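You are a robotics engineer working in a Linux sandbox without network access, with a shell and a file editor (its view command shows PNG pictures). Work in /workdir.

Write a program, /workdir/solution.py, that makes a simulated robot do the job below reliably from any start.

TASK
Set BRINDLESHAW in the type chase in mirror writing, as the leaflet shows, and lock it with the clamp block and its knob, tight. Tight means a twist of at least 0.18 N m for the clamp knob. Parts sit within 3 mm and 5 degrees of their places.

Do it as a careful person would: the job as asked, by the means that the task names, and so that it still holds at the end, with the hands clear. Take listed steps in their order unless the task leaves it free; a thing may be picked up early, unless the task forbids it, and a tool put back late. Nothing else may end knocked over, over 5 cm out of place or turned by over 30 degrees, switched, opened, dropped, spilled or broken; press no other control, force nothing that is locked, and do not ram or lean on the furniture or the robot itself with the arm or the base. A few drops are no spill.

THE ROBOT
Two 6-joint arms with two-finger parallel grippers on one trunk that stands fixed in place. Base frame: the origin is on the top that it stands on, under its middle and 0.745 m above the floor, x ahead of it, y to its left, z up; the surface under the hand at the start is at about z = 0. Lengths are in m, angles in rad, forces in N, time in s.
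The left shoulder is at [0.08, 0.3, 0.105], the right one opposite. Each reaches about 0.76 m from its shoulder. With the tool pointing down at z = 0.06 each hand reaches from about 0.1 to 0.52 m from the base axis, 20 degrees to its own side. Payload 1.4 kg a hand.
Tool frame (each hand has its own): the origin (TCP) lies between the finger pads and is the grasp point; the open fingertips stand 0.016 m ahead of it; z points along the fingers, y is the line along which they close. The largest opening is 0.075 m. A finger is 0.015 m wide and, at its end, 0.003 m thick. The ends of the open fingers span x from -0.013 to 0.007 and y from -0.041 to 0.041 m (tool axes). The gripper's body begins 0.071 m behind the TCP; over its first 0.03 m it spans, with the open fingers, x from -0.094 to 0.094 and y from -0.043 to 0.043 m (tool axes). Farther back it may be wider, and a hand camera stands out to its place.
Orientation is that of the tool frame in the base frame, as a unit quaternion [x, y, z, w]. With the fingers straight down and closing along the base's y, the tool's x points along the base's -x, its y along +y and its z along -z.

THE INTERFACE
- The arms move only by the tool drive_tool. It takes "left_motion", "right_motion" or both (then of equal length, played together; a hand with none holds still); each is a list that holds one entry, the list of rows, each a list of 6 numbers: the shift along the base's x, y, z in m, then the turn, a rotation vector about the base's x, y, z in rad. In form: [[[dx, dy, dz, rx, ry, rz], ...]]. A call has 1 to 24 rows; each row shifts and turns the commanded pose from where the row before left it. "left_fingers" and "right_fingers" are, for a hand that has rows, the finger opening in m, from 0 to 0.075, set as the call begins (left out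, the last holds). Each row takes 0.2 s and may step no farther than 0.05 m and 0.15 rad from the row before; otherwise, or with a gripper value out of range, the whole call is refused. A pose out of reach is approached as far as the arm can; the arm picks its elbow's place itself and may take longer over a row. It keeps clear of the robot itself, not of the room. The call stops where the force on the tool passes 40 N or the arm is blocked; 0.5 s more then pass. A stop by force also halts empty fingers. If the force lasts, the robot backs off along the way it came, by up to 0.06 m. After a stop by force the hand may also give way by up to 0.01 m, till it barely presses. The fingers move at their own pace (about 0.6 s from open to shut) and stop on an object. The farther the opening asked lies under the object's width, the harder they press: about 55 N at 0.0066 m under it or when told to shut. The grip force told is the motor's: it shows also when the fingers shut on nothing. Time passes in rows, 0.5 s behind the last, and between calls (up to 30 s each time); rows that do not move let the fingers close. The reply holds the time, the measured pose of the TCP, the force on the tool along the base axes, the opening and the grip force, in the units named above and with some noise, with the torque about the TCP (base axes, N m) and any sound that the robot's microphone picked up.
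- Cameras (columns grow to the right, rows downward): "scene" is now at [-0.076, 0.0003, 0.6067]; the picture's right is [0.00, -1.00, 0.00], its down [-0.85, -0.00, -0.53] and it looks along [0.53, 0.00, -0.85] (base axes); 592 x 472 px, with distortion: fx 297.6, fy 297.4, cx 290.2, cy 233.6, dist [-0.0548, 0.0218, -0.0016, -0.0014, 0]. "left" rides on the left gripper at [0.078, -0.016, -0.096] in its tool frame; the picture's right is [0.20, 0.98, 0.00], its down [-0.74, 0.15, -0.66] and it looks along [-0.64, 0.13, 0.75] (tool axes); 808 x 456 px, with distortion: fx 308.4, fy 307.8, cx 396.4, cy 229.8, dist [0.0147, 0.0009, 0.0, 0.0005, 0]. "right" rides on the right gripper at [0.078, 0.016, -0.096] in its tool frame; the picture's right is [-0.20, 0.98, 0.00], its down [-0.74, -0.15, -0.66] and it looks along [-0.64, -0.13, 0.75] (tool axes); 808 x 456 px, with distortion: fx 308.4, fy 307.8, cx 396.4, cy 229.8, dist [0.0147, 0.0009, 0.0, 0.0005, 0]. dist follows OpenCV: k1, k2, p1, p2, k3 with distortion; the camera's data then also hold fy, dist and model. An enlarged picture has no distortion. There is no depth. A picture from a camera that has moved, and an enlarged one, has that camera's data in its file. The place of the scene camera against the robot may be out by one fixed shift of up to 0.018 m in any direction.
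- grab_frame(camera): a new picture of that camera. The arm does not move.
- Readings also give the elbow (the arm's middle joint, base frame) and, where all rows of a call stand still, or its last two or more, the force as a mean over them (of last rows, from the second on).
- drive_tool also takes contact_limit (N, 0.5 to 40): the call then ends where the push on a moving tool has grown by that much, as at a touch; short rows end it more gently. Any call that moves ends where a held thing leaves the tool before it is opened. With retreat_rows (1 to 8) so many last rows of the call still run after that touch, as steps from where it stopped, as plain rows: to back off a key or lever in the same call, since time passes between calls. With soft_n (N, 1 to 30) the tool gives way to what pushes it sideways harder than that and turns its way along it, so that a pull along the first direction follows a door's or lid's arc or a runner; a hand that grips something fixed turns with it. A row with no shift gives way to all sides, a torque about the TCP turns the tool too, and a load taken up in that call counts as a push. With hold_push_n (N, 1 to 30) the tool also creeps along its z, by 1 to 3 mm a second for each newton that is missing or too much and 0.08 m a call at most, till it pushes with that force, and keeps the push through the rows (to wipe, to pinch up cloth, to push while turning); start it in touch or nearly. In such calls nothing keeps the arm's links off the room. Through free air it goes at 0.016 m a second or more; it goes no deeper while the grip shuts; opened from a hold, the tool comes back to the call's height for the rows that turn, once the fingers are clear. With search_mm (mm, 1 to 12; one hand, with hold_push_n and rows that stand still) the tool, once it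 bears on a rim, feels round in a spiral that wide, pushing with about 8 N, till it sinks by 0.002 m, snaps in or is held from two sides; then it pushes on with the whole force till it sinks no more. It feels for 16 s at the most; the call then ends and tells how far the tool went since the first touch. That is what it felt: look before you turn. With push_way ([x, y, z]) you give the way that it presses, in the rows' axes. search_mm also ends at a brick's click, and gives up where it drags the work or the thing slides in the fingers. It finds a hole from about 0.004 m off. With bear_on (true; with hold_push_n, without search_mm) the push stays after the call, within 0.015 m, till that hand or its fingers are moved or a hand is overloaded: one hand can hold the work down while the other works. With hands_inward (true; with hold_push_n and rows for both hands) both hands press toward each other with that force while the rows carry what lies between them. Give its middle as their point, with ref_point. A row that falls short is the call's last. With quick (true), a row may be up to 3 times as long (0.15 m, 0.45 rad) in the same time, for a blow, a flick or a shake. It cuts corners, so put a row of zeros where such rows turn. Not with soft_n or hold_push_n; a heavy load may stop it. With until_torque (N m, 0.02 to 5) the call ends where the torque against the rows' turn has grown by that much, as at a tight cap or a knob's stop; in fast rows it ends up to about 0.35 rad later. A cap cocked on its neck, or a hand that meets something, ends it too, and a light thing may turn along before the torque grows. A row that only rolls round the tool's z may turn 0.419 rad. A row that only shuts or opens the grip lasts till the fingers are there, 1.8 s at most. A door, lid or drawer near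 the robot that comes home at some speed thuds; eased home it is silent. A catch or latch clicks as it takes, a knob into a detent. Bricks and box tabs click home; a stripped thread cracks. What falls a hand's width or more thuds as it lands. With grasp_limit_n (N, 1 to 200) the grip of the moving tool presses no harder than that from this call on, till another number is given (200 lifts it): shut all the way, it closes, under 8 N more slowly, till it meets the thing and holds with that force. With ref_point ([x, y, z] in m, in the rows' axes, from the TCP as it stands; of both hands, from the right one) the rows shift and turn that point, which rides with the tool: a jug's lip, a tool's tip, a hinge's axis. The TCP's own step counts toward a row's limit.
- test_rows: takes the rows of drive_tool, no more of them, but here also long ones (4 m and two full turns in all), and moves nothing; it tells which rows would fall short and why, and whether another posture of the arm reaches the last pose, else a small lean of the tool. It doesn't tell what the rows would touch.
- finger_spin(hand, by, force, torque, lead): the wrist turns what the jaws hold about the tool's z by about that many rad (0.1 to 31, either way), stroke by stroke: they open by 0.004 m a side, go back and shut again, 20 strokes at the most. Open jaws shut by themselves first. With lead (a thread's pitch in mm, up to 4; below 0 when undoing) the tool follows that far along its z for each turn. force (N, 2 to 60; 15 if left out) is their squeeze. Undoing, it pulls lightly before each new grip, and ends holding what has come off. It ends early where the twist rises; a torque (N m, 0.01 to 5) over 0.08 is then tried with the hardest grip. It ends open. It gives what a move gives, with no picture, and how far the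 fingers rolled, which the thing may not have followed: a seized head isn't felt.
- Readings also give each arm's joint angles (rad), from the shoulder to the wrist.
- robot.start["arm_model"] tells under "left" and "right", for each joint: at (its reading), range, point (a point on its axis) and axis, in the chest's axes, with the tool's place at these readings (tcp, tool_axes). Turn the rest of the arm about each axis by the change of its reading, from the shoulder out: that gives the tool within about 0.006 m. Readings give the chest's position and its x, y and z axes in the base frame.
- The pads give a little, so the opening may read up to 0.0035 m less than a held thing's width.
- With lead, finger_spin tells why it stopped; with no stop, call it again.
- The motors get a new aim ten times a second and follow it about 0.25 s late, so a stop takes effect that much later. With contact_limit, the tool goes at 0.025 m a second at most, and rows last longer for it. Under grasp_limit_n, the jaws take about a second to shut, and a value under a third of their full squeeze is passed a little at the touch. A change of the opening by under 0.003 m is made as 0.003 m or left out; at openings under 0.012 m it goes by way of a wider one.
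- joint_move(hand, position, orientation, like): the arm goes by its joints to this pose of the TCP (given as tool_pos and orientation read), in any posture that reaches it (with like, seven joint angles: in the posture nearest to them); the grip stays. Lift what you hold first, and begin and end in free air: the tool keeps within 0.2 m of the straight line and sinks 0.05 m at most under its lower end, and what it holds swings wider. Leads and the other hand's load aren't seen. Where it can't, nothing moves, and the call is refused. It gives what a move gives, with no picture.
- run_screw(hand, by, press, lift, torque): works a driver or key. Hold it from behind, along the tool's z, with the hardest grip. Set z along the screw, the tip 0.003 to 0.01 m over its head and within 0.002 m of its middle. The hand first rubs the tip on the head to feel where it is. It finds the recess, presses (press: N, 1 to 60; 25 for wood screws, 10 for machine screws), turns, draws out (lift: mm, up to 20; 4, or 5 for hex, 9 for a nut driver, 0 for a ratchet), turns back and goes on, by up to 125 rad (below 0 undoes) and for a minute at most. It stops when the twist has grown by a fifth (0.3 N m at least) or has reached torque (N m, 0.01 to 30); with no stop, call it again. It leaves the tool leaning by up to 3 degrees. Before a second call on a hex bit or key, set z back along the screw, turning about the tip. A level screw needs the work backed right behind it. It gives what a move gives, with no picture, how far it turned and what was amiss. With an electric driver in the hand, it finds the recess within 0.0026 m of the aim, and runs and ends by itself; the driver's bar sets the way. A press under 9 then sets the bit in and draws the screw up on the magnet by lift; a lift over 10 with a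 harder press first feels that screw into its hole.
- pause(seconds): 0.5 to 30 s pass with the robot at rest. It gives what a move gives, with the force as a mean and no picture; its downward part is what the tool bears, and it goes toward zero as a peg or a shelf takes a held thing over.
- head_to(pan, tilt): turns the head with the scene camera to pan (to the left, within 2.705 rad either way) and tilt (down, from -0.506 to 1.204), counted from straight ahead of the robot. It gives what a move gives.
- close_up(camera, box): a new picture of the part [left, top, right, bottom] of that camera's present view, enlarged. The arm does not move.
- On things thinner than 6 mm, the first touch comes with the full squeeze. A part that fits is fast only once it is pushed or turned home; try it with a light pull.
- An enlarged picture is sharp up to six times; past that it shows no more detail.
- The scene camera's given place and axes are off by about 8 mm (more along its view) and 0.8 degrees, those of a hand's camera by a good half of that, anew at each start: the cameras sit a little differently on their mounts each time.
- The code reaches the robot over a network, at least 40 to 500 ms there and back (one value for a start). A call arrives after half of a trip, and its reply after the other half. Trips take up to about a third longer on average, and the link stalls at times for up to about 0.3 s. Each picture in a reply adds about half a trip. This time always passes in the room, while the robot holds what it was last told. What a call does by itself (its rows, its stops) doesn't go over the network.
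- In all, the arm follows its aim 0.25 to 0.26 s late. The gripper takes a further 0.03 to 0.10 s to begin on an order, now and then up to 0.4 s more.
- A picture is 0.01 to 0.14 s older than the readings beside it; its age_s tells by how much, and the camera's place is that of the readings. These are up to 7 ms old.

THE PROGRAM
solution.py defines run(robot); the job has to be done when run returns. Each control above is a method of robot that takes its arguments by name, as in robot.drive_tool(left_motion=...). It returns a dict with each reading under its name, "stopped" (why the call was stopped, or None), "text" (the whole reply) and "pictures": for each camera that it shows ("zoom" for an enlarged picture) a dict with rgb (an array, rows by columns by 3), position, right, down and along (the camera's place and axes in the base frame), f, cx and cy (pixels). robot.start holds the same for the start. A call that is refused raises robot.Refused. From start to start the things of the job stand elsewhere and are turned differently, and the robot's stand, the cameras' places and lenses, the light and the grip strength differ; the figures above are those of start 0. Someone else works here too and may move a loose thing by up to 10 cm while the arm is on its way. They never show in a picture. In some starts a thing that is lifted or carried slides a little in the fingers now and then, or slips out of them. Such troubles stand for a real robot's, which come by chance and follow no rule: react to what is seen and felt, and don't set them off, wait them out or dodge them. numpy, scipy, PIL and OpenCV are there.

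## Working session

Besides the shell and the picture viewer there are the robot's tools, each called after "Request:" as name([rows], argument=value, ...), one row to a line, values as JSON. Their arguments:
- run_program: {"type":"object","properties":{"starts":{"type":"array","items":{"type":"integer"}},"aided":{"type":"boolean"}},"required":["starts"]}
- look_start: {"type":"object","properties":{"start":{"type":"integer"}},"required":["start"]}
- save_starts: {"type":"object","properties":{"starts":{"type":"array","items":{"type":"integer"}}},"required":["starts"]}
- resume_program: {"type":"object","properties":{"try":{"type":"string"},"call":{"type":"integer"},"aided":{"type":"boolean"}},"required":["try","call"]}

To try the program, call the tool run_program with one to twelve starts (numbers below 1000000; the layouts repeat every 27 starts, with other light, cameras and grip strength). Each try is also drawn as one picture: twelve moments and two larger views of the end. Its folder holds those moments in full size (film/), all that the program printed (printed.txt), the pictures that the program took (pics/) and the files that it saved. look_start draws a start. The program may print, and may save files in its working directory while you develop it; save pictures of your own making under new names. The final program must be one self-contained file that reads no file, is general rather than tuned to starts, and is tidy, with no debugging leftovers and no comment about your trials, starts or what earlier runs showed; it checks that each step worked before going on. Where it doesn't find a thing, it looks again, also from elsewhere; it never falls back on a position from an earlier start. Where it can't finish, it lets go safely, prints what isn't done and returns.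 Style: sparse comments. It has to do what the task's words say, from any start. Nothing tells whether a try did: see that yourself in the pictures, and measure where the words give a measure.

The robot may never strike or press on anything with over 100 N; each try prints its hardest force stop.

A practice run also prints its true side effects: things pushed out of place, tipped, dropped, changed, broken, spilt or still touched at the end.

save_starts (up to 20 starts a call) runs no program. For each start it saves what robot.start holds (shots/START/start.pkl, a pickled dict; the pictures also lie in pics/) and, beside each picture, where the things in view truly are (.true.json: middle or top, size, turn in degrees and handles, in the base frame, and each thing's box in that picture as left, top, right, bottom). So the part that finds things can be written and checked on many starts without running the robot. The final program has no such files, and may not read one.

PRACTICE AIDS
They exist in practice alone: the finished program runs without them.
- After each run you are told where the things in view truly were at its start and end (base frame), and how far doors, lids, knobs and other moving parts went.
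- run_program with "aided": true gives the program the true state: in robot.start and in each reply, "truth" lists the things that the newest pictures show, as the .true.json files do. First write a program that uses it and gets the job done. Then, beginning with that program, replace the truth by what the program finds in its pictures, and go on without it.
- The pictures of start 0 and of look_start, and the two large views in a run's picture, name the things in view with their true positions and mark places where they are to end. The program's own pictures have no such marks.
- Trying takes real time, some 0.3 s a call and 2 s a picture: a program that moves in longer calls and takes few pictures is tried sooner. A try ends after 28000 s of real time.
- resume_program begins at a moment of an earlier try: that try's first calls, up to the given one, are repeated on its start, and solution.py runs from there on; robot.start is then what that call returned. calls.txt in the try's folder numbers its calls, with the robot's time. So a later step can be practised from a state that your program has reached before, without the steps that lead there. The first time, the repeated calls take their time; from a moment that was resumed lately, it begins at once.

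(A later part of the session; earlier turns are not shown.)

```bash
cd /workdir && cat src/job.py
```

```text
WORD = "BRINDLESHAW"
PARTS = (*WORD, "block", "knob")
TIGHT = 0.4
KNOB_RUN = 2 * math.pi * (STUD_TOP - FLOOR - BLOCK[2]) / PITCH
SETBACKS = Trouble, ValueError, LookupError, cv2.error
# Heading from the shoulder, roll of the hand and distance from the shoulder.
LOOKOUTS = ((0.9, 0, 0.2), (0.1, 0, 0.2), (-0.7, 0, 0.2), (0.9, -1.5, 0.32), (0.9, 1.5, 0.2), (1.7, 1.5, 0.32),
            (0.9, 0, 0.32), (-0.7, 1.5, 0.2), (-1.4, 0, 0.2), (1.7, 0, 0.2))


def place_of(name):
    """Where a part belongs, in the frame of the chase. The word starts at the end that is away from the stud."""
    if name == "block":
        return pose((STUD_X - HOLE_X, 0, FLOOR))
    if name == "knob":
        return pose((STUD_X, 0, FLOOR + BLOCK[2]))
    k = WORD.index(name)
    play = (1.0 + 0.15 * k) * MM
    return pose((CHANNEL_END - play - sum(WIDTH[c] for c in WORD[:k]) - WIDTH[name] / 2, 0, FLOOR))


def unturned(g):
    return pose(r=(0, 0, -yaw_of(g))) @ g


def turning(at, g, first, last):
    """Tool poses that turn a knob about its axis from one heading to another."""
    return [pose(at, (0, 0, yaw)) @ g for yaw in np.linspace(first, last, int(abs(first - last) / 0.11) + 2)]


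class Job(Planner):
    def __init__(self, robot):
        super().__init__(robot)
        self.tried, self.misjudged, self.turned = Counter(), Counter(), 0.0

    def go(self, arm, q, fingers=None):
        arm.reset_aim()
        steps = self.route(arm, q, max(fingers or arm.opening, 0.04))
        arm.move(steps[:-1] + [q + arm.lead(q - arm.q)] * 2, fingers=fingers)

    def travel(self, arm, t, fingers=None):
        self.park(arm.other)
        self.go(arm, arm.joints(t), fingers)

    def park(self, arm):
        q = self.rest(arm)
        if np.abs(q - arm.q).max() > 0.1:
            self.go(arm, q)

    def tour(self, arm, lookouts):
        """Takes an arm to each of the lookouts that it can get to."""
        for heading, roll, radius in lookouts:
            t = perch(arm.name, heading, radius) @ pose(r=(0, 0, roll * SIDE[arm.name]))
            if self.can_reach(arm, t, 0.025):
                try:
                    self.travel(arm, t, None if arm.holds else 0.075)
                except Trouble:
                    continue
                yield arm

    def viewpoints(self):
        """Moves the head and the arms from one place to look from to the next."""
        for arm in sorted(self.arms, key=lambda arm: -np.abs(arm.q - self.rest(arm)).max()):
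            if not arm.holds:
                arm.grip(0.075)
                yield arm
        for pans, lookouts in (((0, 0.8, -0.8), ()), ((-0.8, 0, 0.8, 1.7, -1.7), LOOKOUTS[:3]),
                               ((-0.8, 0, 0.8), LOOKOUTS[3:])):
            for pan in pans:
                self.head.turn(pan)
                yield self.head
            for arm in self.arms:
                for _ in self.tour(arm, lookouts):
                    yield arm
                    self.head.turn(SIDE[arm.name] * 0.8)
                    yield self.head
                self.park(arm)

    def search(self, *names):
        cameras = self.viewpoints()
        while self.missing(names):
            camera = next(cameras, None)
            if not camera:
                raise NotFound("not found: " + ", ".join(sorted(self.missing(names))))
            self.scan(camera, self.missing(EVERYTHING))

    def survey(self):
        for arm in self.arms:
            arm.calibrate()
        for pan in (0, 0.8, -0.8, -1.7, -2.6, 1.7, 2.6):
            if abs(pan) < 1 or "card" not in self.world:
                self.head.turn(pan)
                self.scan(self.head, self.missing(EVERYTHING) | {"card"})
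        for arm in self.arms:
            for _ in self.tour(arm, LOOKOUTS[:3]):
                if not arm.calibrated:
                    arm.calibrate()
                self.scan(arm, EVERYTHING - {"card"})
            self.park(arm)
        for pan in (-0.8, 0, 0.8):
            self.head.turn(pan)
            self.scan(self.head, self.missing(EVERYTHING) | {"card", "chase"})
            self.map_clutter(self.look(self.head))
        self.search("chase", *PARTS)

    def map_clutter(self, view):
        g = Ground(view, 0.008, 0.015)
        warm = g.tint((1, 0, -1))
        for i, j in np.argwhere(g.seen & (warm > g.usual(warm) + 0.09)):
            xy = g.low + g.step * np.array([j, i])
            away = {name: apart(pose((*xy, 0)), t) for name, t in self.world.things().items()}
            if min(away.values(), default=1) < 0.12 and away.get("block", 1) > 0.05:
                self.clutter.append(xy)

    def spot_again(self, arm, name):
        """Looks at a thing from close by, and forgets where it was if it is not in view."""
        w = self.world
        at = apply(w[name], (0, 0, 0.015))
        if name == "chase":
            seen = self.follow(name, [self.look(arm, apply(arm.tool, (0, 0, 0.03)), 0.05), self.look(arm)], 0.005)
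        elif fallen(name) or askew(w[name]) or name in self.dropped - WIDTH.keys():
            seen = self.find_fallen(arm, part_of(name), apply(w[name], size_of(name) * (0, 0, 0.5)))
            if seen and seen != name:
                raise Trouble(f"{part_of(name)} lies another way up")
        elif name in WIDTH:
            view = self.look(arm, at, 0.045)
            seen = name in self.read_letters(view, at, 0.04, set(WIDTH))
            if not seen and not any(apart(w[name], t) < 0.012 for other, t in w.things().items()
                                    if other not in (name, "chase")):
                seen = self.follow(name, [view])
        else:
            seen = self.follow(name, [self.look(arm, at, 0.045)])
        if not seen and name not in self.scan(arm, {name}):
            w.forget(name)
            raise Trouble(f"{name} is not where it was")

    def goal(self, name):
        return self.world["chase"] @ place_of(part_of(name))

    def ways_to_set(self, name):
        """(cost, arm, grip) for all that can put a part in its place, or right a fallen one, the cheapest first."""
        if fallen(name):
            return [(cost, arm, righting_grasp(name, turn))
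                    for turn, cost in ((math.pi, 0), (0, 0.3)) for arm in self.arms]
        if name != "knob":
            return self.ways_to_hold(name, self.goal(name), True)
        arcs = [(arm, lean, self.arc(arm, self.goal(name)[:3, 3], knob_grasp(0, lean)))
                for arm in self.arms for lean in KNOB_LEANS]
        return cheapest((arc[0] + abs(lean) + 0.1 * (k % 3 > 0), arm, knob_grasp(k * math.pi / 6, lean))
                        for arm, lean, arc in arcs if arc for k in range(12))

    def ranked(self, name, ways):
        t = self.world[name]
        return cheapest((cost + self.crowding(arm, name, t, g) + 0.3 * self.tried[name, arm, g.tobytes()], arm, g)
                        for cost, arm, g in ways)

    def effort_to_take(self, arm, name, t, g):
        return self.effort(arm, t, g, self.surroundings(arm), max(width_in(name, g) + 0.011, 0.04))

    def choose(self, name):
        """The arm and the grip with which to take a part up: one that can set it, or else one to pass it on."""
        here = self.world[name]
        ways = self.ranked(name, [(cost + effort, arm, g) for cost, arm, g in self.ways_to_set(name)
                                  if (effort := self.effort_to_take(arm, name, here, g)) is not None])
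        if ways and ways[0][0] < 2.5:
            note("direct", name, ways[0][1].name, round(ways[0][0], 2), rotvec(ways[0][2]))
            return ways[0][1:]
        firsts = self.ranked(name, self.ways_to_hold(name, here, False))
        for cost, arm, g in firsts[:6]:
            relay = self.relay_for(arm, *put_down(name, g))
            if relay and not (ways and ways[0][0] < cost + relay[0] + 1):
                note("relay", name, arm.name, round(cost, 2), rotvec(g), round(relay[0], 2), relay[1][:2, 3] * 1e3)
                return arm, g
        if ways or firsts:
            return (ways or firsts)[0][1:]
        self.world.forget(name)
        raise Trouble(f"no arm can take {name}")

    def relay_for(self, arm, name, g):
        onward = self.ways_to_set(name)[:4]
        return self.relay(name, arm, g, onward, self.goal(name)[:2, 3]) if onward else None

    def reach(self, arm, name, g):
        """Brings the open fingers around a part, looking at it on the way."""
        w = self.world
        planned = w[name]

        def wanted():
            return w[name] @ pose(r=(0, 0, yaw_of(planned) - yaw_of(w[name]))) @ g if name == "knob" else w[name] @ g
        self.travel(arm, carried(planned) @ g, fingers=min(width_in(name, g) + 0.024, 0.075))
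        self.spot_again(arm, name)
        if (apart(planned, w[name]) > 0.03 or np.linalg.norm(rotvec(inv(arm.tool) @ wanted())) > 0.5
                or self.effort_to_take(arm, name, wanted() @ inv(g), g) is None):
            raise Trouble(f"{name} lies elsewhere")
        above = lift(size_of(name)[2] + 0.005 - finger_reach(g, 0)[0])
        for _ in range(3):
            arm.settle(above @ wanted(), tries=2)
            if not self.follow(name, [self.look(arm, apply(w[name], (0, 0, 0.015)), 0.03)]):
                raise Trouble(f"{name} is not under the hand")
            if apart(wanted(), arm.tool) < 0.9 * MM:
                break
        arm.line(wanted())
        note("at grasp", difference(wanted(), arm.tool, np.zeros(3)) * U, arm.sag * 1e3)
        if arm.tool[2, 3] - wanted()[2, 3] > 6 * MM:
            raise Trouble(f"the fingers do not get down around {name}")

    def pick(self, name):
        w = self.world
        arm, g = self.choose(name)
        way = name, arm, g.tobytes()
        self.tried[way] += 1
        try:
            self.reach(arm, name, g)
        except Stopped:
            self.tried[way] += 5
            raise
        # The pads may square up a part that they meet askew.
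        width, slack = width_in(name, g), 0.02 * abs(g[2, 1])
        arm.grip(max(width - slack - 0.008, 0), 5)
        note("gripped", arm.opening, arm.squeeze)
        self.check_grip(arm, name, width, slack)
        t = w[name]
        w.forget(name)
        arm.holds, arm.in_hand = name, inv(arm.tool) @ t
        if 0.1 < abs(g[2, 1]) < 0.4:
            arm.in_hand = rolled(math.atan(g[2, 1] / g[2, 2])) @ arm.in_hand
        arm.in_hand[1, 3] -= apply(arm.in_hand, size_of(name) * (0, 0, 0.5))[1]
        arm.line(carried(t) @ inv(t) @ arm.tool, 0.012)
        self.check_held(arm)
        self.dropped.discard(name)

    @staticmethod
    def check_grip(arm, name, width, slack=0.0):
        if not -4 * MM - slack < arm.opening - width < MM or arm.squeeze < 4:
            raise Trouble(f"{name} is not alone between the fingers")

    def look_at_held(self, arm):
        return self.look(arm, apply(arm.tool @ arm.in_hand, (0, 0, 0.012)), 0.03 + 0.02 * (arm.holds == "block"))

    def check_held(self, arm, view=None):
        if arm.squeeze < 10 or not self.sight_held(arm, view or self.look_at_held(arm)):
            raise Trouble(f"{arm.holds} is not seen in the hand")

    def release(self, arm, level):
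        """Lets go of a part that stands on a level, and lifts the hand off it."""
        arm.relax()
        name, t = arm.holds, arm.tool @ arm.in_hand
        arm.grip(min(arm.opening + 0.01, 0.075))
        arm.holds = None
        self.remember(name, t)
        self.world.put(name, pose((*t[:2, 3], level), (0, 0, yaw_of(t))), standing(0.0025, 0.04))
        self.world.tie(name, arm)
        arm.line(lift(0.004) @ carried(t) @ inv(t) @ arm.tool, 0.01)

    def set_down(self, arm):
        """Puts the held part on a free place, from where it can be taken another way."""
        name, g = put_down(arm.holds, inv(arm.in_hand))
        tipped = g @ arm.in_hand
        for _ in range(4):
            relay = ("chase" in self.world and self.relay_for(arm, name, g)
                     or self.relay(name, arm, g, [(0, arm, g)], arm.tool[:2, 3]))
            if not relay:
                raise Trouble(f"no place to put {name} down")
            t = relay[1]
            # The place counts as taken unless all goes well there.
            self.clutter.append(t[:2, 3])
            self.travel(arm, carried(t) @ g)
            view = self.look(arm, t[:3, 3], 0.06)
            self.hide_held(view)
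            if max(self.wood_around(view, t, radius) for radius in (0.012, 0.025, 0.035)) < 0.15:
                break
        self.sight_held(arm, self.look_at_held(arm))
        down = t @ tipped @ inv(arm.in_hand)
        arm.line(lift(0.01) @ down, 0.01)
        arm.line(lift(-0.002) @ down, 0.004)
        self.clutter.pop()
        arm.holds, arm.in_hand = name, arm.in_hand @ inv(tipped)
        self.release(arm, 0)
        self.spot_again(arm, name)

    def held_in_chase(self, arm, down=False):
        """Looks at the chase and at the held part, and tells where the part is in the chase's frame."""
        views = [self.look(arm, apply(arm.tool, (0, 0, 0.02)), 0.045), self.look(arm)]
        if down:
            self.sight_held(arm, views[0], (1,))
        else:
            self.check_held(arm, views[0])
        if not self.follow("chase", views):
            raise Trouble("the chase is not under the hand")
        note("IN CHASE", (self.felt_in_chase(arm) - place_of(arm.holds)[:3, 3]) * 1e3, arm.force)
        return self.felt_in_chase(arm)

    def tool_for(self, arm, t):
        return self.world["chase"] @ t @ inv(arm.in_hand)

    def felt_in_chase(self, arm):
        return (inv(self.world["chase"]) @ arm.tool @ arm.in_hand)[:3, 3]

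    def hover(self, arm, t, tolerance):
        """Holds the part still at t in the chase's frame, within the tolerances along x and y."""
        for k in range(8):
            arm.settle(self.tool_for(arm, t), min(tolerance), 3)
            if (np.abs(self.held_in_chase(arm) - t[:3, 3])[:2] < np.add(tolerance, 0.1 * MM * k)).all():
                return
        raise Trouble(f"{arm.holds} does not come to rest over its place")

    def approach(self, arm, t):
        self.travel(arm, self.tool_for(arm, carried(t)))
        self.spot_again(arm, "chase")
        self.check_held(arm)
        if not self.can_set(arm) or apart(self.tool_for(arm, t), arm.tool) > 0.03:
            raise Trouble(f"{arm.holds} cannot be set from here")

    def set_letter(self, arm):
        name = arm.holds
        free = min([place_of(name)[0, 3] - 2 * MM]
                   + [t[0, 3] - (WIDTH[c] + WIDTH[name]) / 2 for c, t in self.row.items()])
        self.approach(arm, pose((free, 0, FLOOR)))
        for gap in (4 * MM, 6 * MM, 9 * MM, 12 * MM):
            back = pose((free - gap, 0, FLOOR))
            self.hover(arm, lift(0.015) @ back, (2 * MM, 0.9 * MM))
            arm.line(self.tool_for(arm, lift(MM) @ back))
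            if self.felt_in_chase(arm)[2] < FLOOR + 0.0055:
                break
            arm.line(lift(0.012) @ arm.tool)
        else:
            raise Trouble(f"{name} does not go into the chase")
        # A held letter is judged a little off, by an amount that goes with the arm and the way round of the grip.
        manner = arm, arm.in_hand[0, 0] > 0
        self.slide(arm, pose((-self.misjudged[manner], 0, 0)) @ place_of(name))
        felt = self.felt_in_chase(arm)[0] + self.misjudged[manner]
        self.leave_in_chase(arm)
        seen = (inv(self.world["chase"]) @ self.world[name])[0, 3]
        self.misjudged[manner] += 0.6 * np.clip(seen - felt, -3 * MM, 3 * MM)
        note("misjudged", round(self.misjudged[manner] * 1e3, 1))

    def slide(self, arm, place):
        """Moves the held letter along the chase's floor to a place, pushing the row ahead of it if need be."""
        early, late, most = np.array((-0.7, 0.7, 9) if arm.holds == WORD[-1] else (-2.5, 1.2, 6)) * MM
        ahead, way, looked = MM, 1, False
        for _ in takewhile(lambda _: ahead < most, range(16)):
            short = place[0, 3] - self.felt_in_chase(arm)[0]
            note("slide", round(short * 1e3, 1), round(ahead * 1e3, 1), self.felt_in_chase(arm)[1:] * 1e3 - (0, 12.4), arm.force)
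            if not early < short < late:
                if short * way < 0:
                    ahead, way = ahead / 2 - way * MM / 2, -way
                arm.line(self.tool_for(arm, pose((ahead, 0, MM)) @ place), 0.003)
                ahead, looked = ahead + way * 0.8 * MM, False
            elif looked:
                break
            else:
                arm.relax()
                self.held_in_chase(arm, down=True)
                looked = True

    def leave_in_chase(self, arm):
        """Lets go of a part, and measures from above where it has come to sit."""
        w, name = self.world, arm.holds
        self.release(arm, FLOOR)
        above = arm.tool
        for shift in ((0, 0, 0.04), (-0.04, 0, 0.04), (0.02, 0, 0.01)):
            t = pose(w["chase"][:3, :3] @ shift) @ above
            arm.line(t if self.can_reach(arm, t, 0.012) else arm.tool, 0.02, fingers=0.075)
            views = [self.look(arm, apply(w[name], (0, 0, 0.02)), 0.045), self.look(arm)]
            if self.follow("chase", views) and self.follow(name, views[:1]):
                return
        w.forget(name)
        raise Trouble(f"{name} is not seen in the chase")

    def set_block(self, arm):
        place = place_of("block")
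        self.approach(arm, place)
        # Depth is what the camera judges least well, so further tries go toward it and away from it.
        toward = math.copysign(MM, (inv(self.world["chase"]) @ arm.eye)[0, 3] - place[0, 3])
        for off in (0, 1.6, -1.6, 3.2, -3.2):
            place = pose((off * toward, 0, 0)) @ place_of("block")
            self.hover(arm, lift(STUD_TOP - FLOOR + 0.0045) @ place, (0.6 * MM, 0.5 * MM))
            arm.line(self.tool_for(arm, lift(STUD_TOP - FLOOR - 0.008) @ place), 0.003)
            if self.felt_in_chase(arm)[2] < STUD_TOP - 0.003:
                break
            arm.line(lift(0.008) @ arm.tool)
        else:
            raise Trouble("the block does not go over the stud")
        arm.line(self.tool_for(arm, lift(-MM) @ place), 0.004)
        note("block down", self.felt_in_chase(arm) * 1e3)
        if self.felt_in_chase(arm)[2] > FLOOR + 0.006:
            raise Trouble("the block does not go down into the chase")
        self.leave_in_chase(arm)

    def knob_arc(self, arm, g):
        return self.arc(arm, self.goal("knob")[:3, 3], unturned(g))

    def set_knob(self, arm):
        """Starts the knob on the stud's thread."""
        _, first, last = self.knob_arc(arm, inv(arm.in_hand))

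        def on_stud(height):
            turn = first - yaw_of(inv(arm.in_hand)) - yaw_of(self.world["chase"])
            return pose((STUD_X, 0, STUD_TOP + height), (0, 0, turn))

        def centred(at):
            return math.hypot(at[0] - STUD_X, at[1]) < 2.5 * MM

        def resists_pull():
            before = arm.tool[2, 3]
            arm.line(lift(0.005) @ arm.tool)
            note("pull", round((arm.tool[2, 3] - before) * 1e3, 1), arm.force)
            return arm.tool[2, 3] - before < 2 * MM
        self.approach(arm, on_stud(0))
        for _ in range(5):
            self.hover(arm, on_stud(0.004), (0.5 * MM, 0.5 * MM))
            arm.dip(self.felt_in_chase(arm)[2] - STUD_TOP + 0.004)
            note("knob down", (self.felt_in_chase(arm) - (STUD_X, 0, STUD_TOP)) * 1e3, state())
            if centred(self.felt_in_chase(arm)):
                at = (lift(-0.002) @ arm.tool @ arm.in_hand)[:3, 3]
                arm.drive(arm.along(turning(at, unturned(inv(arm.in_hand)), first, last)), until_torque=0.35)
                arm.relax()
                if centred(self.held_in_chase(arm, down=True)) or resists_pull():
                    break
            arm.line(lift(0.008) @ arm.tool)
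        else:
            raise Trouble("the knob does not go onto the stud")
        self.turned = first - last
        self.release(arm, STUD_TOP - PITCH)
        self.world.loosen("knob", [0, 0, 1.5 * MM, 0, 0, 0])

    def tighten(self):
        """Runs the knob down the stud stroke by stroke with a light grip, and then turns it tight with a hard one."""
        w, ways = self.world, self.ways_to_set("knob")
        if not ways:
            raise Trouble("no arm can turn the knob")
        arm, g = ways[0][1], unturned(ways[0][2])
        _, first, last = self.knob_arc(arm, g)
        self.reach(arm, "knob", pose(r=(0, 0, first - yaw_of(w["knob"]))) @ g)

        def sweep(a, b):
            return arm.along(turning(w["knob"][:3, 3], g, a, b))

        def open_and_turn_back(look):
            turn = (first - last) / 2 - math.remainder(yaw_of(arm.tool) - (first + last) / 2, 2 * math.pi)
            self.turned += turn
            w["knob"][2, 3] -= PITCH * turn / (2 * math.pi)
            arm.grip(2 * KNOB_R + 0.014, 2)
            arm.move(sweep(first - turn, first))
            if look:
                w.loosen("knob", [MM, MM, MM / 2, 0, 0, 0.1])
                if not self.follow("knob", [self.look(arm, apply(w["knob"], (0, 0, 0.015)), 0.04)]):
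                    raise Trouble("the knob is not on the stud")
            wanted = pose(w["knob"][:3, 3], (0, 0, first)) @ g
            note("knob", w["knob"][:3, 3] * 1e3, "miss", difference(wanted, arm.tool, np.zeros(3)) * U)
            if np.linalg.norm((wanted - arm.tool)[:3, 3]) > 2.5 * MM:
                arm.line(wanted)

        def turns_tight():
            arm.grip(0, 6, grasp_limit_n=200)
            twists = [0.0]
            for yaw in np.arange(first, max(last, first - 0.8), -0.035):
                arm.move(sweep(yaw, yaw - 0.035)[-1:] * 2)
                twists.append(arm.twist)
                note("final", round(yaw - first, 3), arm.force, arm.twist, (arm.aim - arm.q) * 1e3, state())
                twist = np.mean(twists[-3:])
                if twist > TIGHT or len(twists) > 5 and twist < 0.13:
                    break
            return twist > TIGHT

        for stroke in takewhile(lambda _: self.turned < 2 * KNOB_RUN, range(100)):
            arm.grip(0, 6, grasp_limit_n=12)
            note("knob grip", arm.opening, arm.squeeze)
            self.check_grip(arm, "knob", 2 * KNOB_R)
            stopped = arm.drive(sweep(first, last), until_torque=0.35)
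            if stopped and "torque" not in stopped:
                raise Stopped(stopped)
            note("stroke", stroke, bool(stopped), round(self.turned, 1), arm.force, arm.twist, state())
            firm = stopped or self.turned > KNOB_RUN - 2 * math.pi
            open_and_turn_back(firm or stroke % 4 == 0)
            if firm:
                if turns_tight():
                    arm.relax()
                    arm.grip(2 * KNOB_R + 0.014)
                    arm.drive(arm.straight(lift(0.04) @ arm.tool, 0.01))
                    return
                open_and_turn_back(False)
        raise Trouble("the knob does not get tight")

    def can_set(self, arm):
        name, g = arm.holds, inv(arm.in_hand)
        if fallen(name) or abs(g[2, 1]) > 0.1:
            return False
        if name == "knob":
            return g[2, 2] < -0.9 and self.knob_arc(arm, g) is not None
        low, _, front = finger_reach(g, SHOULDER)
        note("grip low, front", round(low * 1e3, 1), round((size_of(name)[0] / 2 - front) * 1e3, 1))
        return (abs(g[1, 1]) > 0.9 and 8.5 * MM < low < 17 * MM and front < size_of(name)[0] / 2 + 1.2 * MM
                and self.effort(arm, self.goal(name), g, self.surroundings(arm), 0.03) is not None)

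    def in_place(self, name, slack):
        """Whether a part sits at its place; the last letter has to leave room for the block."""
        miss = difference(self.goal(name), self.world[name], np.zeros(3))
        if np.linalg.norm(miss[:3]) < 0.015:
            note("SET", name, miss * U)
        if name == "knob":
            return np.linalg.norm(miss[:2]) < 7.5 * MM and miss[2] > -4 * MM and np.linalg.norm(miss[3:5]) < 0.15
        along = (0.9 if name == WORD[-1] else 3.3) * MM + slack
        return (np.abs(miss[[0, 1, 2, 5]]) < (along, 2.5 * MM, 4 * MM, 0.08)).all()

    def recover(self):
        """Opens the hands that hold nothing, and lifts both clear of the work."""
        for arm in self.arms:
            if arm.holds and arm.squeeze < 10:
                self.dropped.add(part_of(arm.holds))
                self.remember(arm.holds, arm.tool @ arm.in_hand)
                arm.holds = None
            if not arm.holds:
                arm.grip(min(max(arm.opening + 0.01, 0.035), 0.075), grasp_limit_n=200)
            clear = 0.1 if "block" in self.row else 0.085
            if arm.tool[2, 3] < clear - 0.007:
                arm.drive(arm.straight(lift(clear - arm.tool[2, 3]) @ arm.tool, 0.01))

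    def bring(self, name):
        """Takes one step after the other till a part is in its place. Tells what kept it from that, if anything."""
        w, patience, fails, trouble = self.world, 24, 0, "it does not stay in its place"
        for step in takewhile(lambda _: patience > 0, range(60)):
            try:
                self.search("chase", name)
                arm = next((arm for arm in self.arms if arm.holds), None)
                if arm and fails < 2 and self.can_set(arm):
                    {"block": self.set_block, "knob": self.set_knob}.get(name, self.set_letter)(arm)
                elif arm:
                    self.set_down(arm)
                elif name not in w or not self.in_place(name, 0.1 * MM * min(step, 6)):
                    fails = 0
                    self.pick(self.known_as(name))
                else:
                    if name == "knob":
                        self.tighten()
                    self.row[name] = pose(((inv(w["chase"]) @ w[name])[0, 3], 0, place_of(name)[2, 3]))
                    w.forget(name)
                    return None
            except SETBACKS as error:
                note("TROUBLE", repr(error), *[__import__("traceback").format_exc()] * (not isinstance(error, Trouble)))
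                trouble, fails, patience = str(error), fails + 1, patience - (7 if isinstance(error, NotFound) else 1)
                self.recover()
        return trouble

    def withdraw(self):
        """Puts down what is still held and takes the hands clear."""
        for arm in self.arms:
            with suppress(*SETBACKS):
                if arm.holds:
                    self.set_down(arm)
            if arm.holds:
                arm.drive(arm.straight(lift(-(arm.tool @ arm.in_hand)[2, 3]) @ arm.tool), contact_limit=10)
                arm.holds = None
            self.recover()
        for arm in self.arms:
            with suppress(Trouble):
                self.park(arm)


def run(robot):
    job = Job(robot)
    try:
        job.survey()
    except SETBACKS:
        job.recover()
    for k, name in enumerate(PARTS):
        trouble = job.bring(name)
        if trouble:
            print(f"Not done: {', '.join(PARTS[k:])} ({trouble}).")
            break
    else:
        print(f"{WORD} is set and the knob is tight.")
    job.withdraw()
    devend(job)
```

```bash
cd /workdir && cat src/plan.py
```

```text
GRIP_LOW = 11.9 * MM
CARRY = 0.054
FINGER_SIDE = np.vstack([np.linspace(a, b, 25) for a, b in (((7, 0, -8), (7, 0, 16)), ((7, 0, 16), (-5.3, 0, 16)),
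                                                             ((-5.3, 0, 16), (-25, 0, -8)))]) * MM
# Turn about the part's z, lean about the closing line, and how little that way of holding is liked.
SETTING_GRIPS = ((0, 0, 0), (0, -0.18, 0.1), (0, 0.2, 0.3), (0, -0.35, 0.3), (0, 0.4, 1.5),
                 (math.pi, -0.35, 0.6), (math.pi, -0.2, 1.2))
BLOCK_GRIPS = (*SETTING_GRIPS, (math.pi, 0, 1.2), (math.pi, 0.2, 1.3), (math.pi, 0.4, 1.5))
KNOB_LEANS = (0, -0.3, 0.3)
# The hand leans this far to take a fallen part, and as far the other way to put it down; its weight does the rest.
RIGHTING, STEEPEST = 0.63, 0.7
MOVING_GRIPS = tuple((turn, lean, cost) for turn in np.arange(4) * math.pi / 2
                     for lean, cost in ((0, 0.3), (-0.35, 0.65), (0.3, 0.6), (-0.58, 1.5), (-0.66, 1.7)))


def finger_reach(t, top):
    """The fingers' lowest point in a part's frame, and from where to where along x they reach below top."""
    p = apply(t, FINGER_SIDE)
    low = p[p[:, 2] < max(top, p[:, 2].min() + MM)]
    return p[:, 2].min(), low[:, 0].min(), low[:, 0].max()


@lru_cache(None)
def grasp(name, turn, lean, setting, depth=0.0):
    """The tool in a part's frame. For setting, the fingers keep clear of the part's neighbour in the row."""
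    t = pose(r=rot((0, 0, turn * setting)) @ rot((math.pi, 0, 0)) @ rot((0, lean, 0)))
    t[2, 3] = (GRIP_LOW if setting else size_of(name)[2] - depth) - finger_reach(t, 0)[0]
    _, back, front = finger_reach(t, min(size_of(name)[2], SHOULDER))
    if name != "knob" or lean:
        t[0, 3] = -(back + front) / 2
    if setting:
        t[0, 3] = min(t[0, 3], size_of(name)[0] / 2 - front - 1.3 * MM)
    return t if setting else pose(r=(0, 0, turn)) @ t


def knob_grasp(turn, lean):
    return grasp("knob", turn, lean, False, KNOB_H - KNOB_NECK)


def righting_grasp(name, turn):
    t = pose(r=rot((0, 0, turn)) @ rot((math.pi, 0, 0)) @ rot((0, -RIGHTING * math.cos(turn), 0)))
    t[2, 3] = max(size_of(name)[2] / 2 - 6 * MM, 2.5 * MM) - finger_reach(t, 0)[0]
    t[0, 3] = -apply(t, (0, 0, TIP))[0] - 2 * MM
    return t


def put_down(name, g):
    """The name of a part held by the grip g once it is put down, and the tool in the frame that it comes to rest in."""
    size, square = size_of(name), abs(g[2, 1]) < 0.3
    if square and fallen(name) and g[0, 2] < -0.45:
        tip, lie = max(math.asin(g[0, 2]) - RIGHTING, -math.pi / 2), int(name[-1])
        g = pose((size[2] / 2, 0, 0), (0, tip, 0)) @ pose((size[0] / 2, 0, 0)) @ g
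        return (part_of(name) + "1", g) if lie == 4 else (part_of(name), pose(r=(0, 0, -lie * math.pi / 2)) @ g)
    if square and g[2, 2] < -math.cos(STEEPEST):
        return name, g
    upright = rot(np.cross((0, 0, 1), g[:3, 2]) / np.sinc(math.acos(-g[2, 2]) / math.pi))
    return name, pose((0, 0, np.abs(upright[2]) @ size / 2), upright) @ lift(-size[2] / 2) @ g


def grips(name, setting):
    if name == "knob":
        return [(knob_grasp(turn, lean), abs(lean)) for turn in np.arange(24) * math.pi / 12
                for lean in (*KNOB_LEANS, -0.55, 0.55)]
    if setting:
        return [(grasp(name, turn, lean, True), cost)
                for turn, lean, cost in (BLOCK_GRIPS if name == "block" else SETTING_GRIPS)]
    depths = [(20 * MM if name == "knob1" else 13 * MM, 0)]
    if fallen(name) and part_of(name) in WIDTH:
        # A fallen letter is taken by its top, above the rim of a tray.
        depths = [(5.5 * MM, 0), (4 * MM, 0.4)]
    found = [(g, cost + more) for turn, lean, cost in MOVING_GRIPS for depth, more in depths
             if width_in(name, g := grasp(name, turn, lean, False, depth)) < 0.04]
    ends = (-0.022, 0.022) if size_of(name)[0] > 0.05 else ()
    return found + [(pose((x, 0, 0)) @ g, cost + 0.5) for g, cost in found for x in ends]


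def edge_grips(name, t):
    """Grips from above for a letter or the block that has come to rest on an edge."""
    heading = round(math.atan2(t[2, 1], t[2, 0]) / (math.pi / 2)) * math.pi / 2
    middle = pose(size_of(name) * (0, 0, 0.5), rot((0, 0, heading)) @ rot((0, 0.72, 0)))
    found = [(middle @ pose(r=rot((0, 0, turn)) @ rot((math.pi, 0, 0)) @ rot((0, lean, 0))) @ lift(depth - TIP),
              cost + more) for turn, lean, cost in MOVING_GRIPS
             for depth, more in ((3 * MM, 0.3), (-8 * MM, 1.5 + 10 * abs(math.sin(turn))))]
    return [(g, cost) for g, cost in found if width_in(name, g) < 0.04]


def rolled(angle):
    return lift(TIP) @ pose(r=(angle, 0, 0)) @ lift(-TIP)


def swayed(choices):
    """The same grips with the hand tilted sideways about its fingertips, as it has to be near the foot of an arm."""
    return [(g @ rolled(angle), cost + 1) for g, cost in choices for angle in (-0.36, -0.2, 0.2, 0.36)]


def width_in(name, g):
    return 2 * KNOB_R if name == "knob" else np.abs(g[:3, 1]) @ (size_of(name) - (0, 0, 2 * MM))


def cheapest(ways):
    return sorted(ways, key=lambda way: way[0])


def carried(t):
    return lift(max(CARRY - t[2, 3], 0.035)) @ t


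def perch(hand, heading, radius=0.2, z=0.155):
    a = SIDE[hand] * heading
    return pose((0.06 + radius * math.cos(a), 0.3 * SIDE[hand] + radius * math.sin(a), z),
                rot((0, 0, a)) @ rot((0, math.pi, 0)))


class Planner(Sight):
    """Chooses grips, places and ways that the arms can take without touching anything."""

    def fixtures(self):
        return MAST + (card_solids(self.world["card"]) if "card" in self.world else [])

    def clearance(self, arm, q, opening, solids):
        return min(distance(points_of(arm.solids(q, opening)[1:]), solids), arm.leeway(q, opening) + 0.012)

    def rest(self, arm):
        """Joints at which an arm is out of the other's way."""
        choices = [arm.joints(perch(arm.name, heading)) for heading in (0.9, 1.3, 0.5, 0.1)]
        return next((q for q in choices if self.clearance(arm, q, 0.04, self.fixtures()) > 0.03), choices[-1])

    def strain(self, arm, t):
        """How near a tool pose takes an arm to its limits: 0 with room to spare, None beyond them."""
        q = arm.joints(t)
        room = min((q - Q_LOW).min(), (Q_HIGH - q).min(), (q[2] - 0.45) / 2)
        return None if room < 0.06 else max(0.25 - room, 0) * 4 + max(0.8 - q[2], 0) * 5

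    def brushes(self, arm, t, tool, opening):
        """Whether a hand that leans far over to the part at t would touch the top, a tray or another thing."""
        things = [s for name, there in self.all_things().items() if apart(t, there) > 0.008
                  for s in solids_of(name, there)]
        points = np.vstack([points_of(things), *[(*xy, 0.012) for xy in self.clutter]])
        return (tool[2, 2] > -math.cos(STEEPEST)
                or distance(points, arm.solids(arm.joints(tool), opening)[HAND - 2:]) < 0.007)

    def effort(self, arm, t, g, solids, opening):
        """The cost of holding a part at t by the grip g and of lifting it from there, or None if it cannot be done."""
        tools = [t @ g, carried(t) @ g]
        strains = [self.strain(arm, tool) for tool in tools]
        if None in strains or tools[0][2, 2] > -math.cos(0.5) and self.brushes(arm, t, tools[0], opening):
            return None
        room = min(self.clearance(arm, arm.joints(tool), opening, solids) for tool in tools)
        if room < 0.008:
            return None
        # Near its own body, the robot may refuse the small moves with which the tool is settled.
        leeway = min(arm.leeway(arm.joints(tool), opening) for tool in tools) if room < 0.03 else room
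        return max(strains) + 25 * max(0.045 - room, 0) + 100 * max(0.02 - room, 0) + 150 * max(0.018 - leeway, 0)

    def surroundings(self, arm):
        return self.fixtures() + arm.other.solids(self.rest(arm.other), 0.04)

    def can_reach(self, arm, t, room):
        return (self.strain(arm, t) is not None
                and self.clearance(arm, arm.joints(t), 0.075, self.surroundings(arm)) > room)

    def neighbours(self, name):
        return [s for other, t in self.all_things().items() if other != name for s in solids_of(other, t)]

    def crowding(self, arm, name, t, g):
        """A cost for open fingers that would come down askew, or on or near other things."""
        tool, width = t @ g, width_in(name, g)
        tips = [apply(tool, FINGER_SIDE + (0, s * (width / 2 + y), 0)) for s in (1, -1) for y in (0.003, 0.01, 0.017)]
        roots = points_of(arm.solids(arm.joints(tool), width + 0.016)[-3:-1])
        room = min(distance(np.vstack([*tips, roots]), self.neighbours(name)), np.min(tips, (0, 1))[2])
        return 1000 * max(0.0015 - room, 0) + 4 * abs(tool[2, 1])

    def ways_to_hold(self, name, t, setting):
        """(cost, arm, grip) for all that can take a part at t, the cheapest first."""
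        found, choices = [], grips(name, setting)
        if not setting and part_of(name) != "knob":
            choices += edge_grips(name, t) if t[2, 2] < 0.9 else swayed(choices)
        for arm in self.arms:
            solids = self.surroundings(arm)
            for g, cost in choices:
                effort = self.effort(arm, t, g, solids, width_in(name, g) + 0.016)
                if effort is not None:
                    found.append((cost + effort, arm, g))
        return cheapest(found)

    def arc(self, arm, at, g):
        """(cost, first, last): the headings between which an arm can best turn the knob at a place, clockwise."""
        solids, step, best = self.surroundings(arm), math.pi / 18, None
        efforts = [self.effort(arm, pose(at, (0, 0, -k * step)), g, solids, 0.045) for k in range(36)]
        for k in range(36):
            span = list(takewhile(lambda effort: effort is not None, (efforts[(k + j) % 36] for j in range(14))))
            for n in range(4, len(span) + 1):
                way = max(span[:n]) + 2.5 / (n - 1), -k * step, -(k + n - 1) * step
                best = min(best or way, way)
        return best

    def spots(self, name, near):
        """Free places on the top, the nearest to a point first."""
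        things = [*self.world.things().values(), *(foot[0] for foot in FEET)]
        hull = cv2.convexHull(np.float32([t[:2, 3] for t in things] + self.clutter))
        solids = self.neighbours(name) + MAST + grown(FEET, 0.015)
        grid = np.stack(np.meshgrid(np.arange(-0.1, 0.5, 0.02), np.arange(-0.6, 0.61, 0.02)), -1).reshape(-1, 2)
        room = 0.03 + size_of(name)[0] / 2
        for xy in grid[np.argsort(np.linalg.norm(grid - near, axis=1))]:
            if (cv2.pointPolygonTest(hull, tuple(map(float, xy)), True) > 0.01
                    and distance(np.array([(*xy, 0.01)]), solids) > room
                    and all(np.linalg.norm(xy - at) > room for at in self.clutter)):
                yield xy

    def relay(self, name, arm, g, onward, near):
        """(cost, pose) of a place where an arm can put a part down for one of the onward ways to take it up."""
        solids = {a: self.surroundings(a) for a in self.arms}
        opening, best = max(width_in(name, g) + 0.016, 0.04), None
        for count, xy in enumerate(self.spots(name, near)):
            for yaw in np.arange(12) * math.pi / 6:
                t = pose((*xy, 0), (0, 0, yaw))
                if self.strain(arm, t @ g) is None:
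                    continue
                for cost, taker, h in onward:
                    if self.strain(taker, t @ h) is None or best and cost > best[0]:
                        continue
                    efforts = [self.effort(a, t, grip, solids[a], opening) for a, grip in ((arm, g), (taker, h))]
                    if None not in efforts:
                        total = cost + sum(efforts) + self.crowding(taker, name, t, h) + np.linalg.norm(xy - near)
                        best = min(best or (total, t), (total, t), key=lambda b: b[0])
            if best and best[0] < onward[0][0] + 0.25 + 0.005 * count:
                break
        return best

    def path(self, arm, a, b):
        """Joint steps from a to b on which the tool does not sag."""
        ends = [forward(arm.name, q + arm.error) for q in (a, b)]
        steps = []
        for s in np.linspace(0, 1, int(np.abs(b - a).max() / 0.07) + 2)[1:]:
            q = a + s * (b - a)
            t = forward(arm.name, q + arm.error)
            level = inverse(arm.name, lift(max(ends[0][2, 3] + s * (ends[1] - ends[0])[2, 3] - t[2, 3], 0)) @ t)
            if np.abs(level - arm.error - q).max() < 0.5:
                q = np.clip(level - arm.error, np.minimum(Q_LOW + 0.02, q), np.maximum(Q_HIGH - 0.02, q))
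            steps.append(q)
        return steps

    def route(self, arm, goal, opening):
        """Joint steps to the goal: straight if that is free, otherwise by two trees that grow from both ends."""
        solids = self.fixtures() + arm.other.solids()
        need = min(0.025, *(self.clearance(arm, q, opening, solids) - 0.002 for q in (arm.q, goal)))

        def free_steps(a, b):
            return list(takewhile(lambda q: self.clearance(arm, q, opening, solids) > need, self.path(arm, a, b)))

        def joined(a, b):
            return len(free_steps(a, b)) == len(self.path(arm, a, b))
        rng, ways = np.random.default_rng(0), [[[arm.q]], [[goal]]]
        stops = [arm.q, goal] if joined(arm.q, goal) else None
        for k in range(300):
            if stops:
                break
            q = inverse(arm.name, perch(arm.name, 0, rng.uniform(0.12, 0.33), rng.uniform(0.075, 0.16)))
            q[0] = rng.uniform(min(arm.q[0], goal[0]) - 0.6, max(arm.q[0], goal[0]) + 0.6)
            q[5] = rng.uniform(-1.9, 1.9)
            if (q < Q_LOW + 0.06).any() or (q > Q_HIGH - 0.06).any():
                continue
            ends = []
            for tree in ways[::1 - 2 * (k % 2)]:
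                way = min(tree, key=lambda way: np.linalg.norm((way[-1] - q) * (1, 1, 1, 1, 1, 0.4)))
                steps = free_steps(way[-1], q)
                if not steps:
                    break
                tree.append(way + steps[-1:])
                ends.append(tree[-1])
                if len(ends) == 2 and np.abs(steps[-1] - q).max() < 1e-3:
                    first, second = ends[::1 - 2 * (k % 2)]
                    stops = first + second[-2::-1]
                q = steps[-1]
        if not stops:
            raise Trouble(f"no free way for the {arm.name} arm")
        steps, k = [], 0
        while k < len(stops) - 1:
            j = next(j for j in range(len(stops) - 1, k, -1) if j == k + 1 or joined(stops[k], stops[j]))
            steps, k = steps + self.path(arm, stops[k], stops[j]), j
        note("route", arm.name, len(stops) - 2, len(steps), round(need, 3))
        return steps
```

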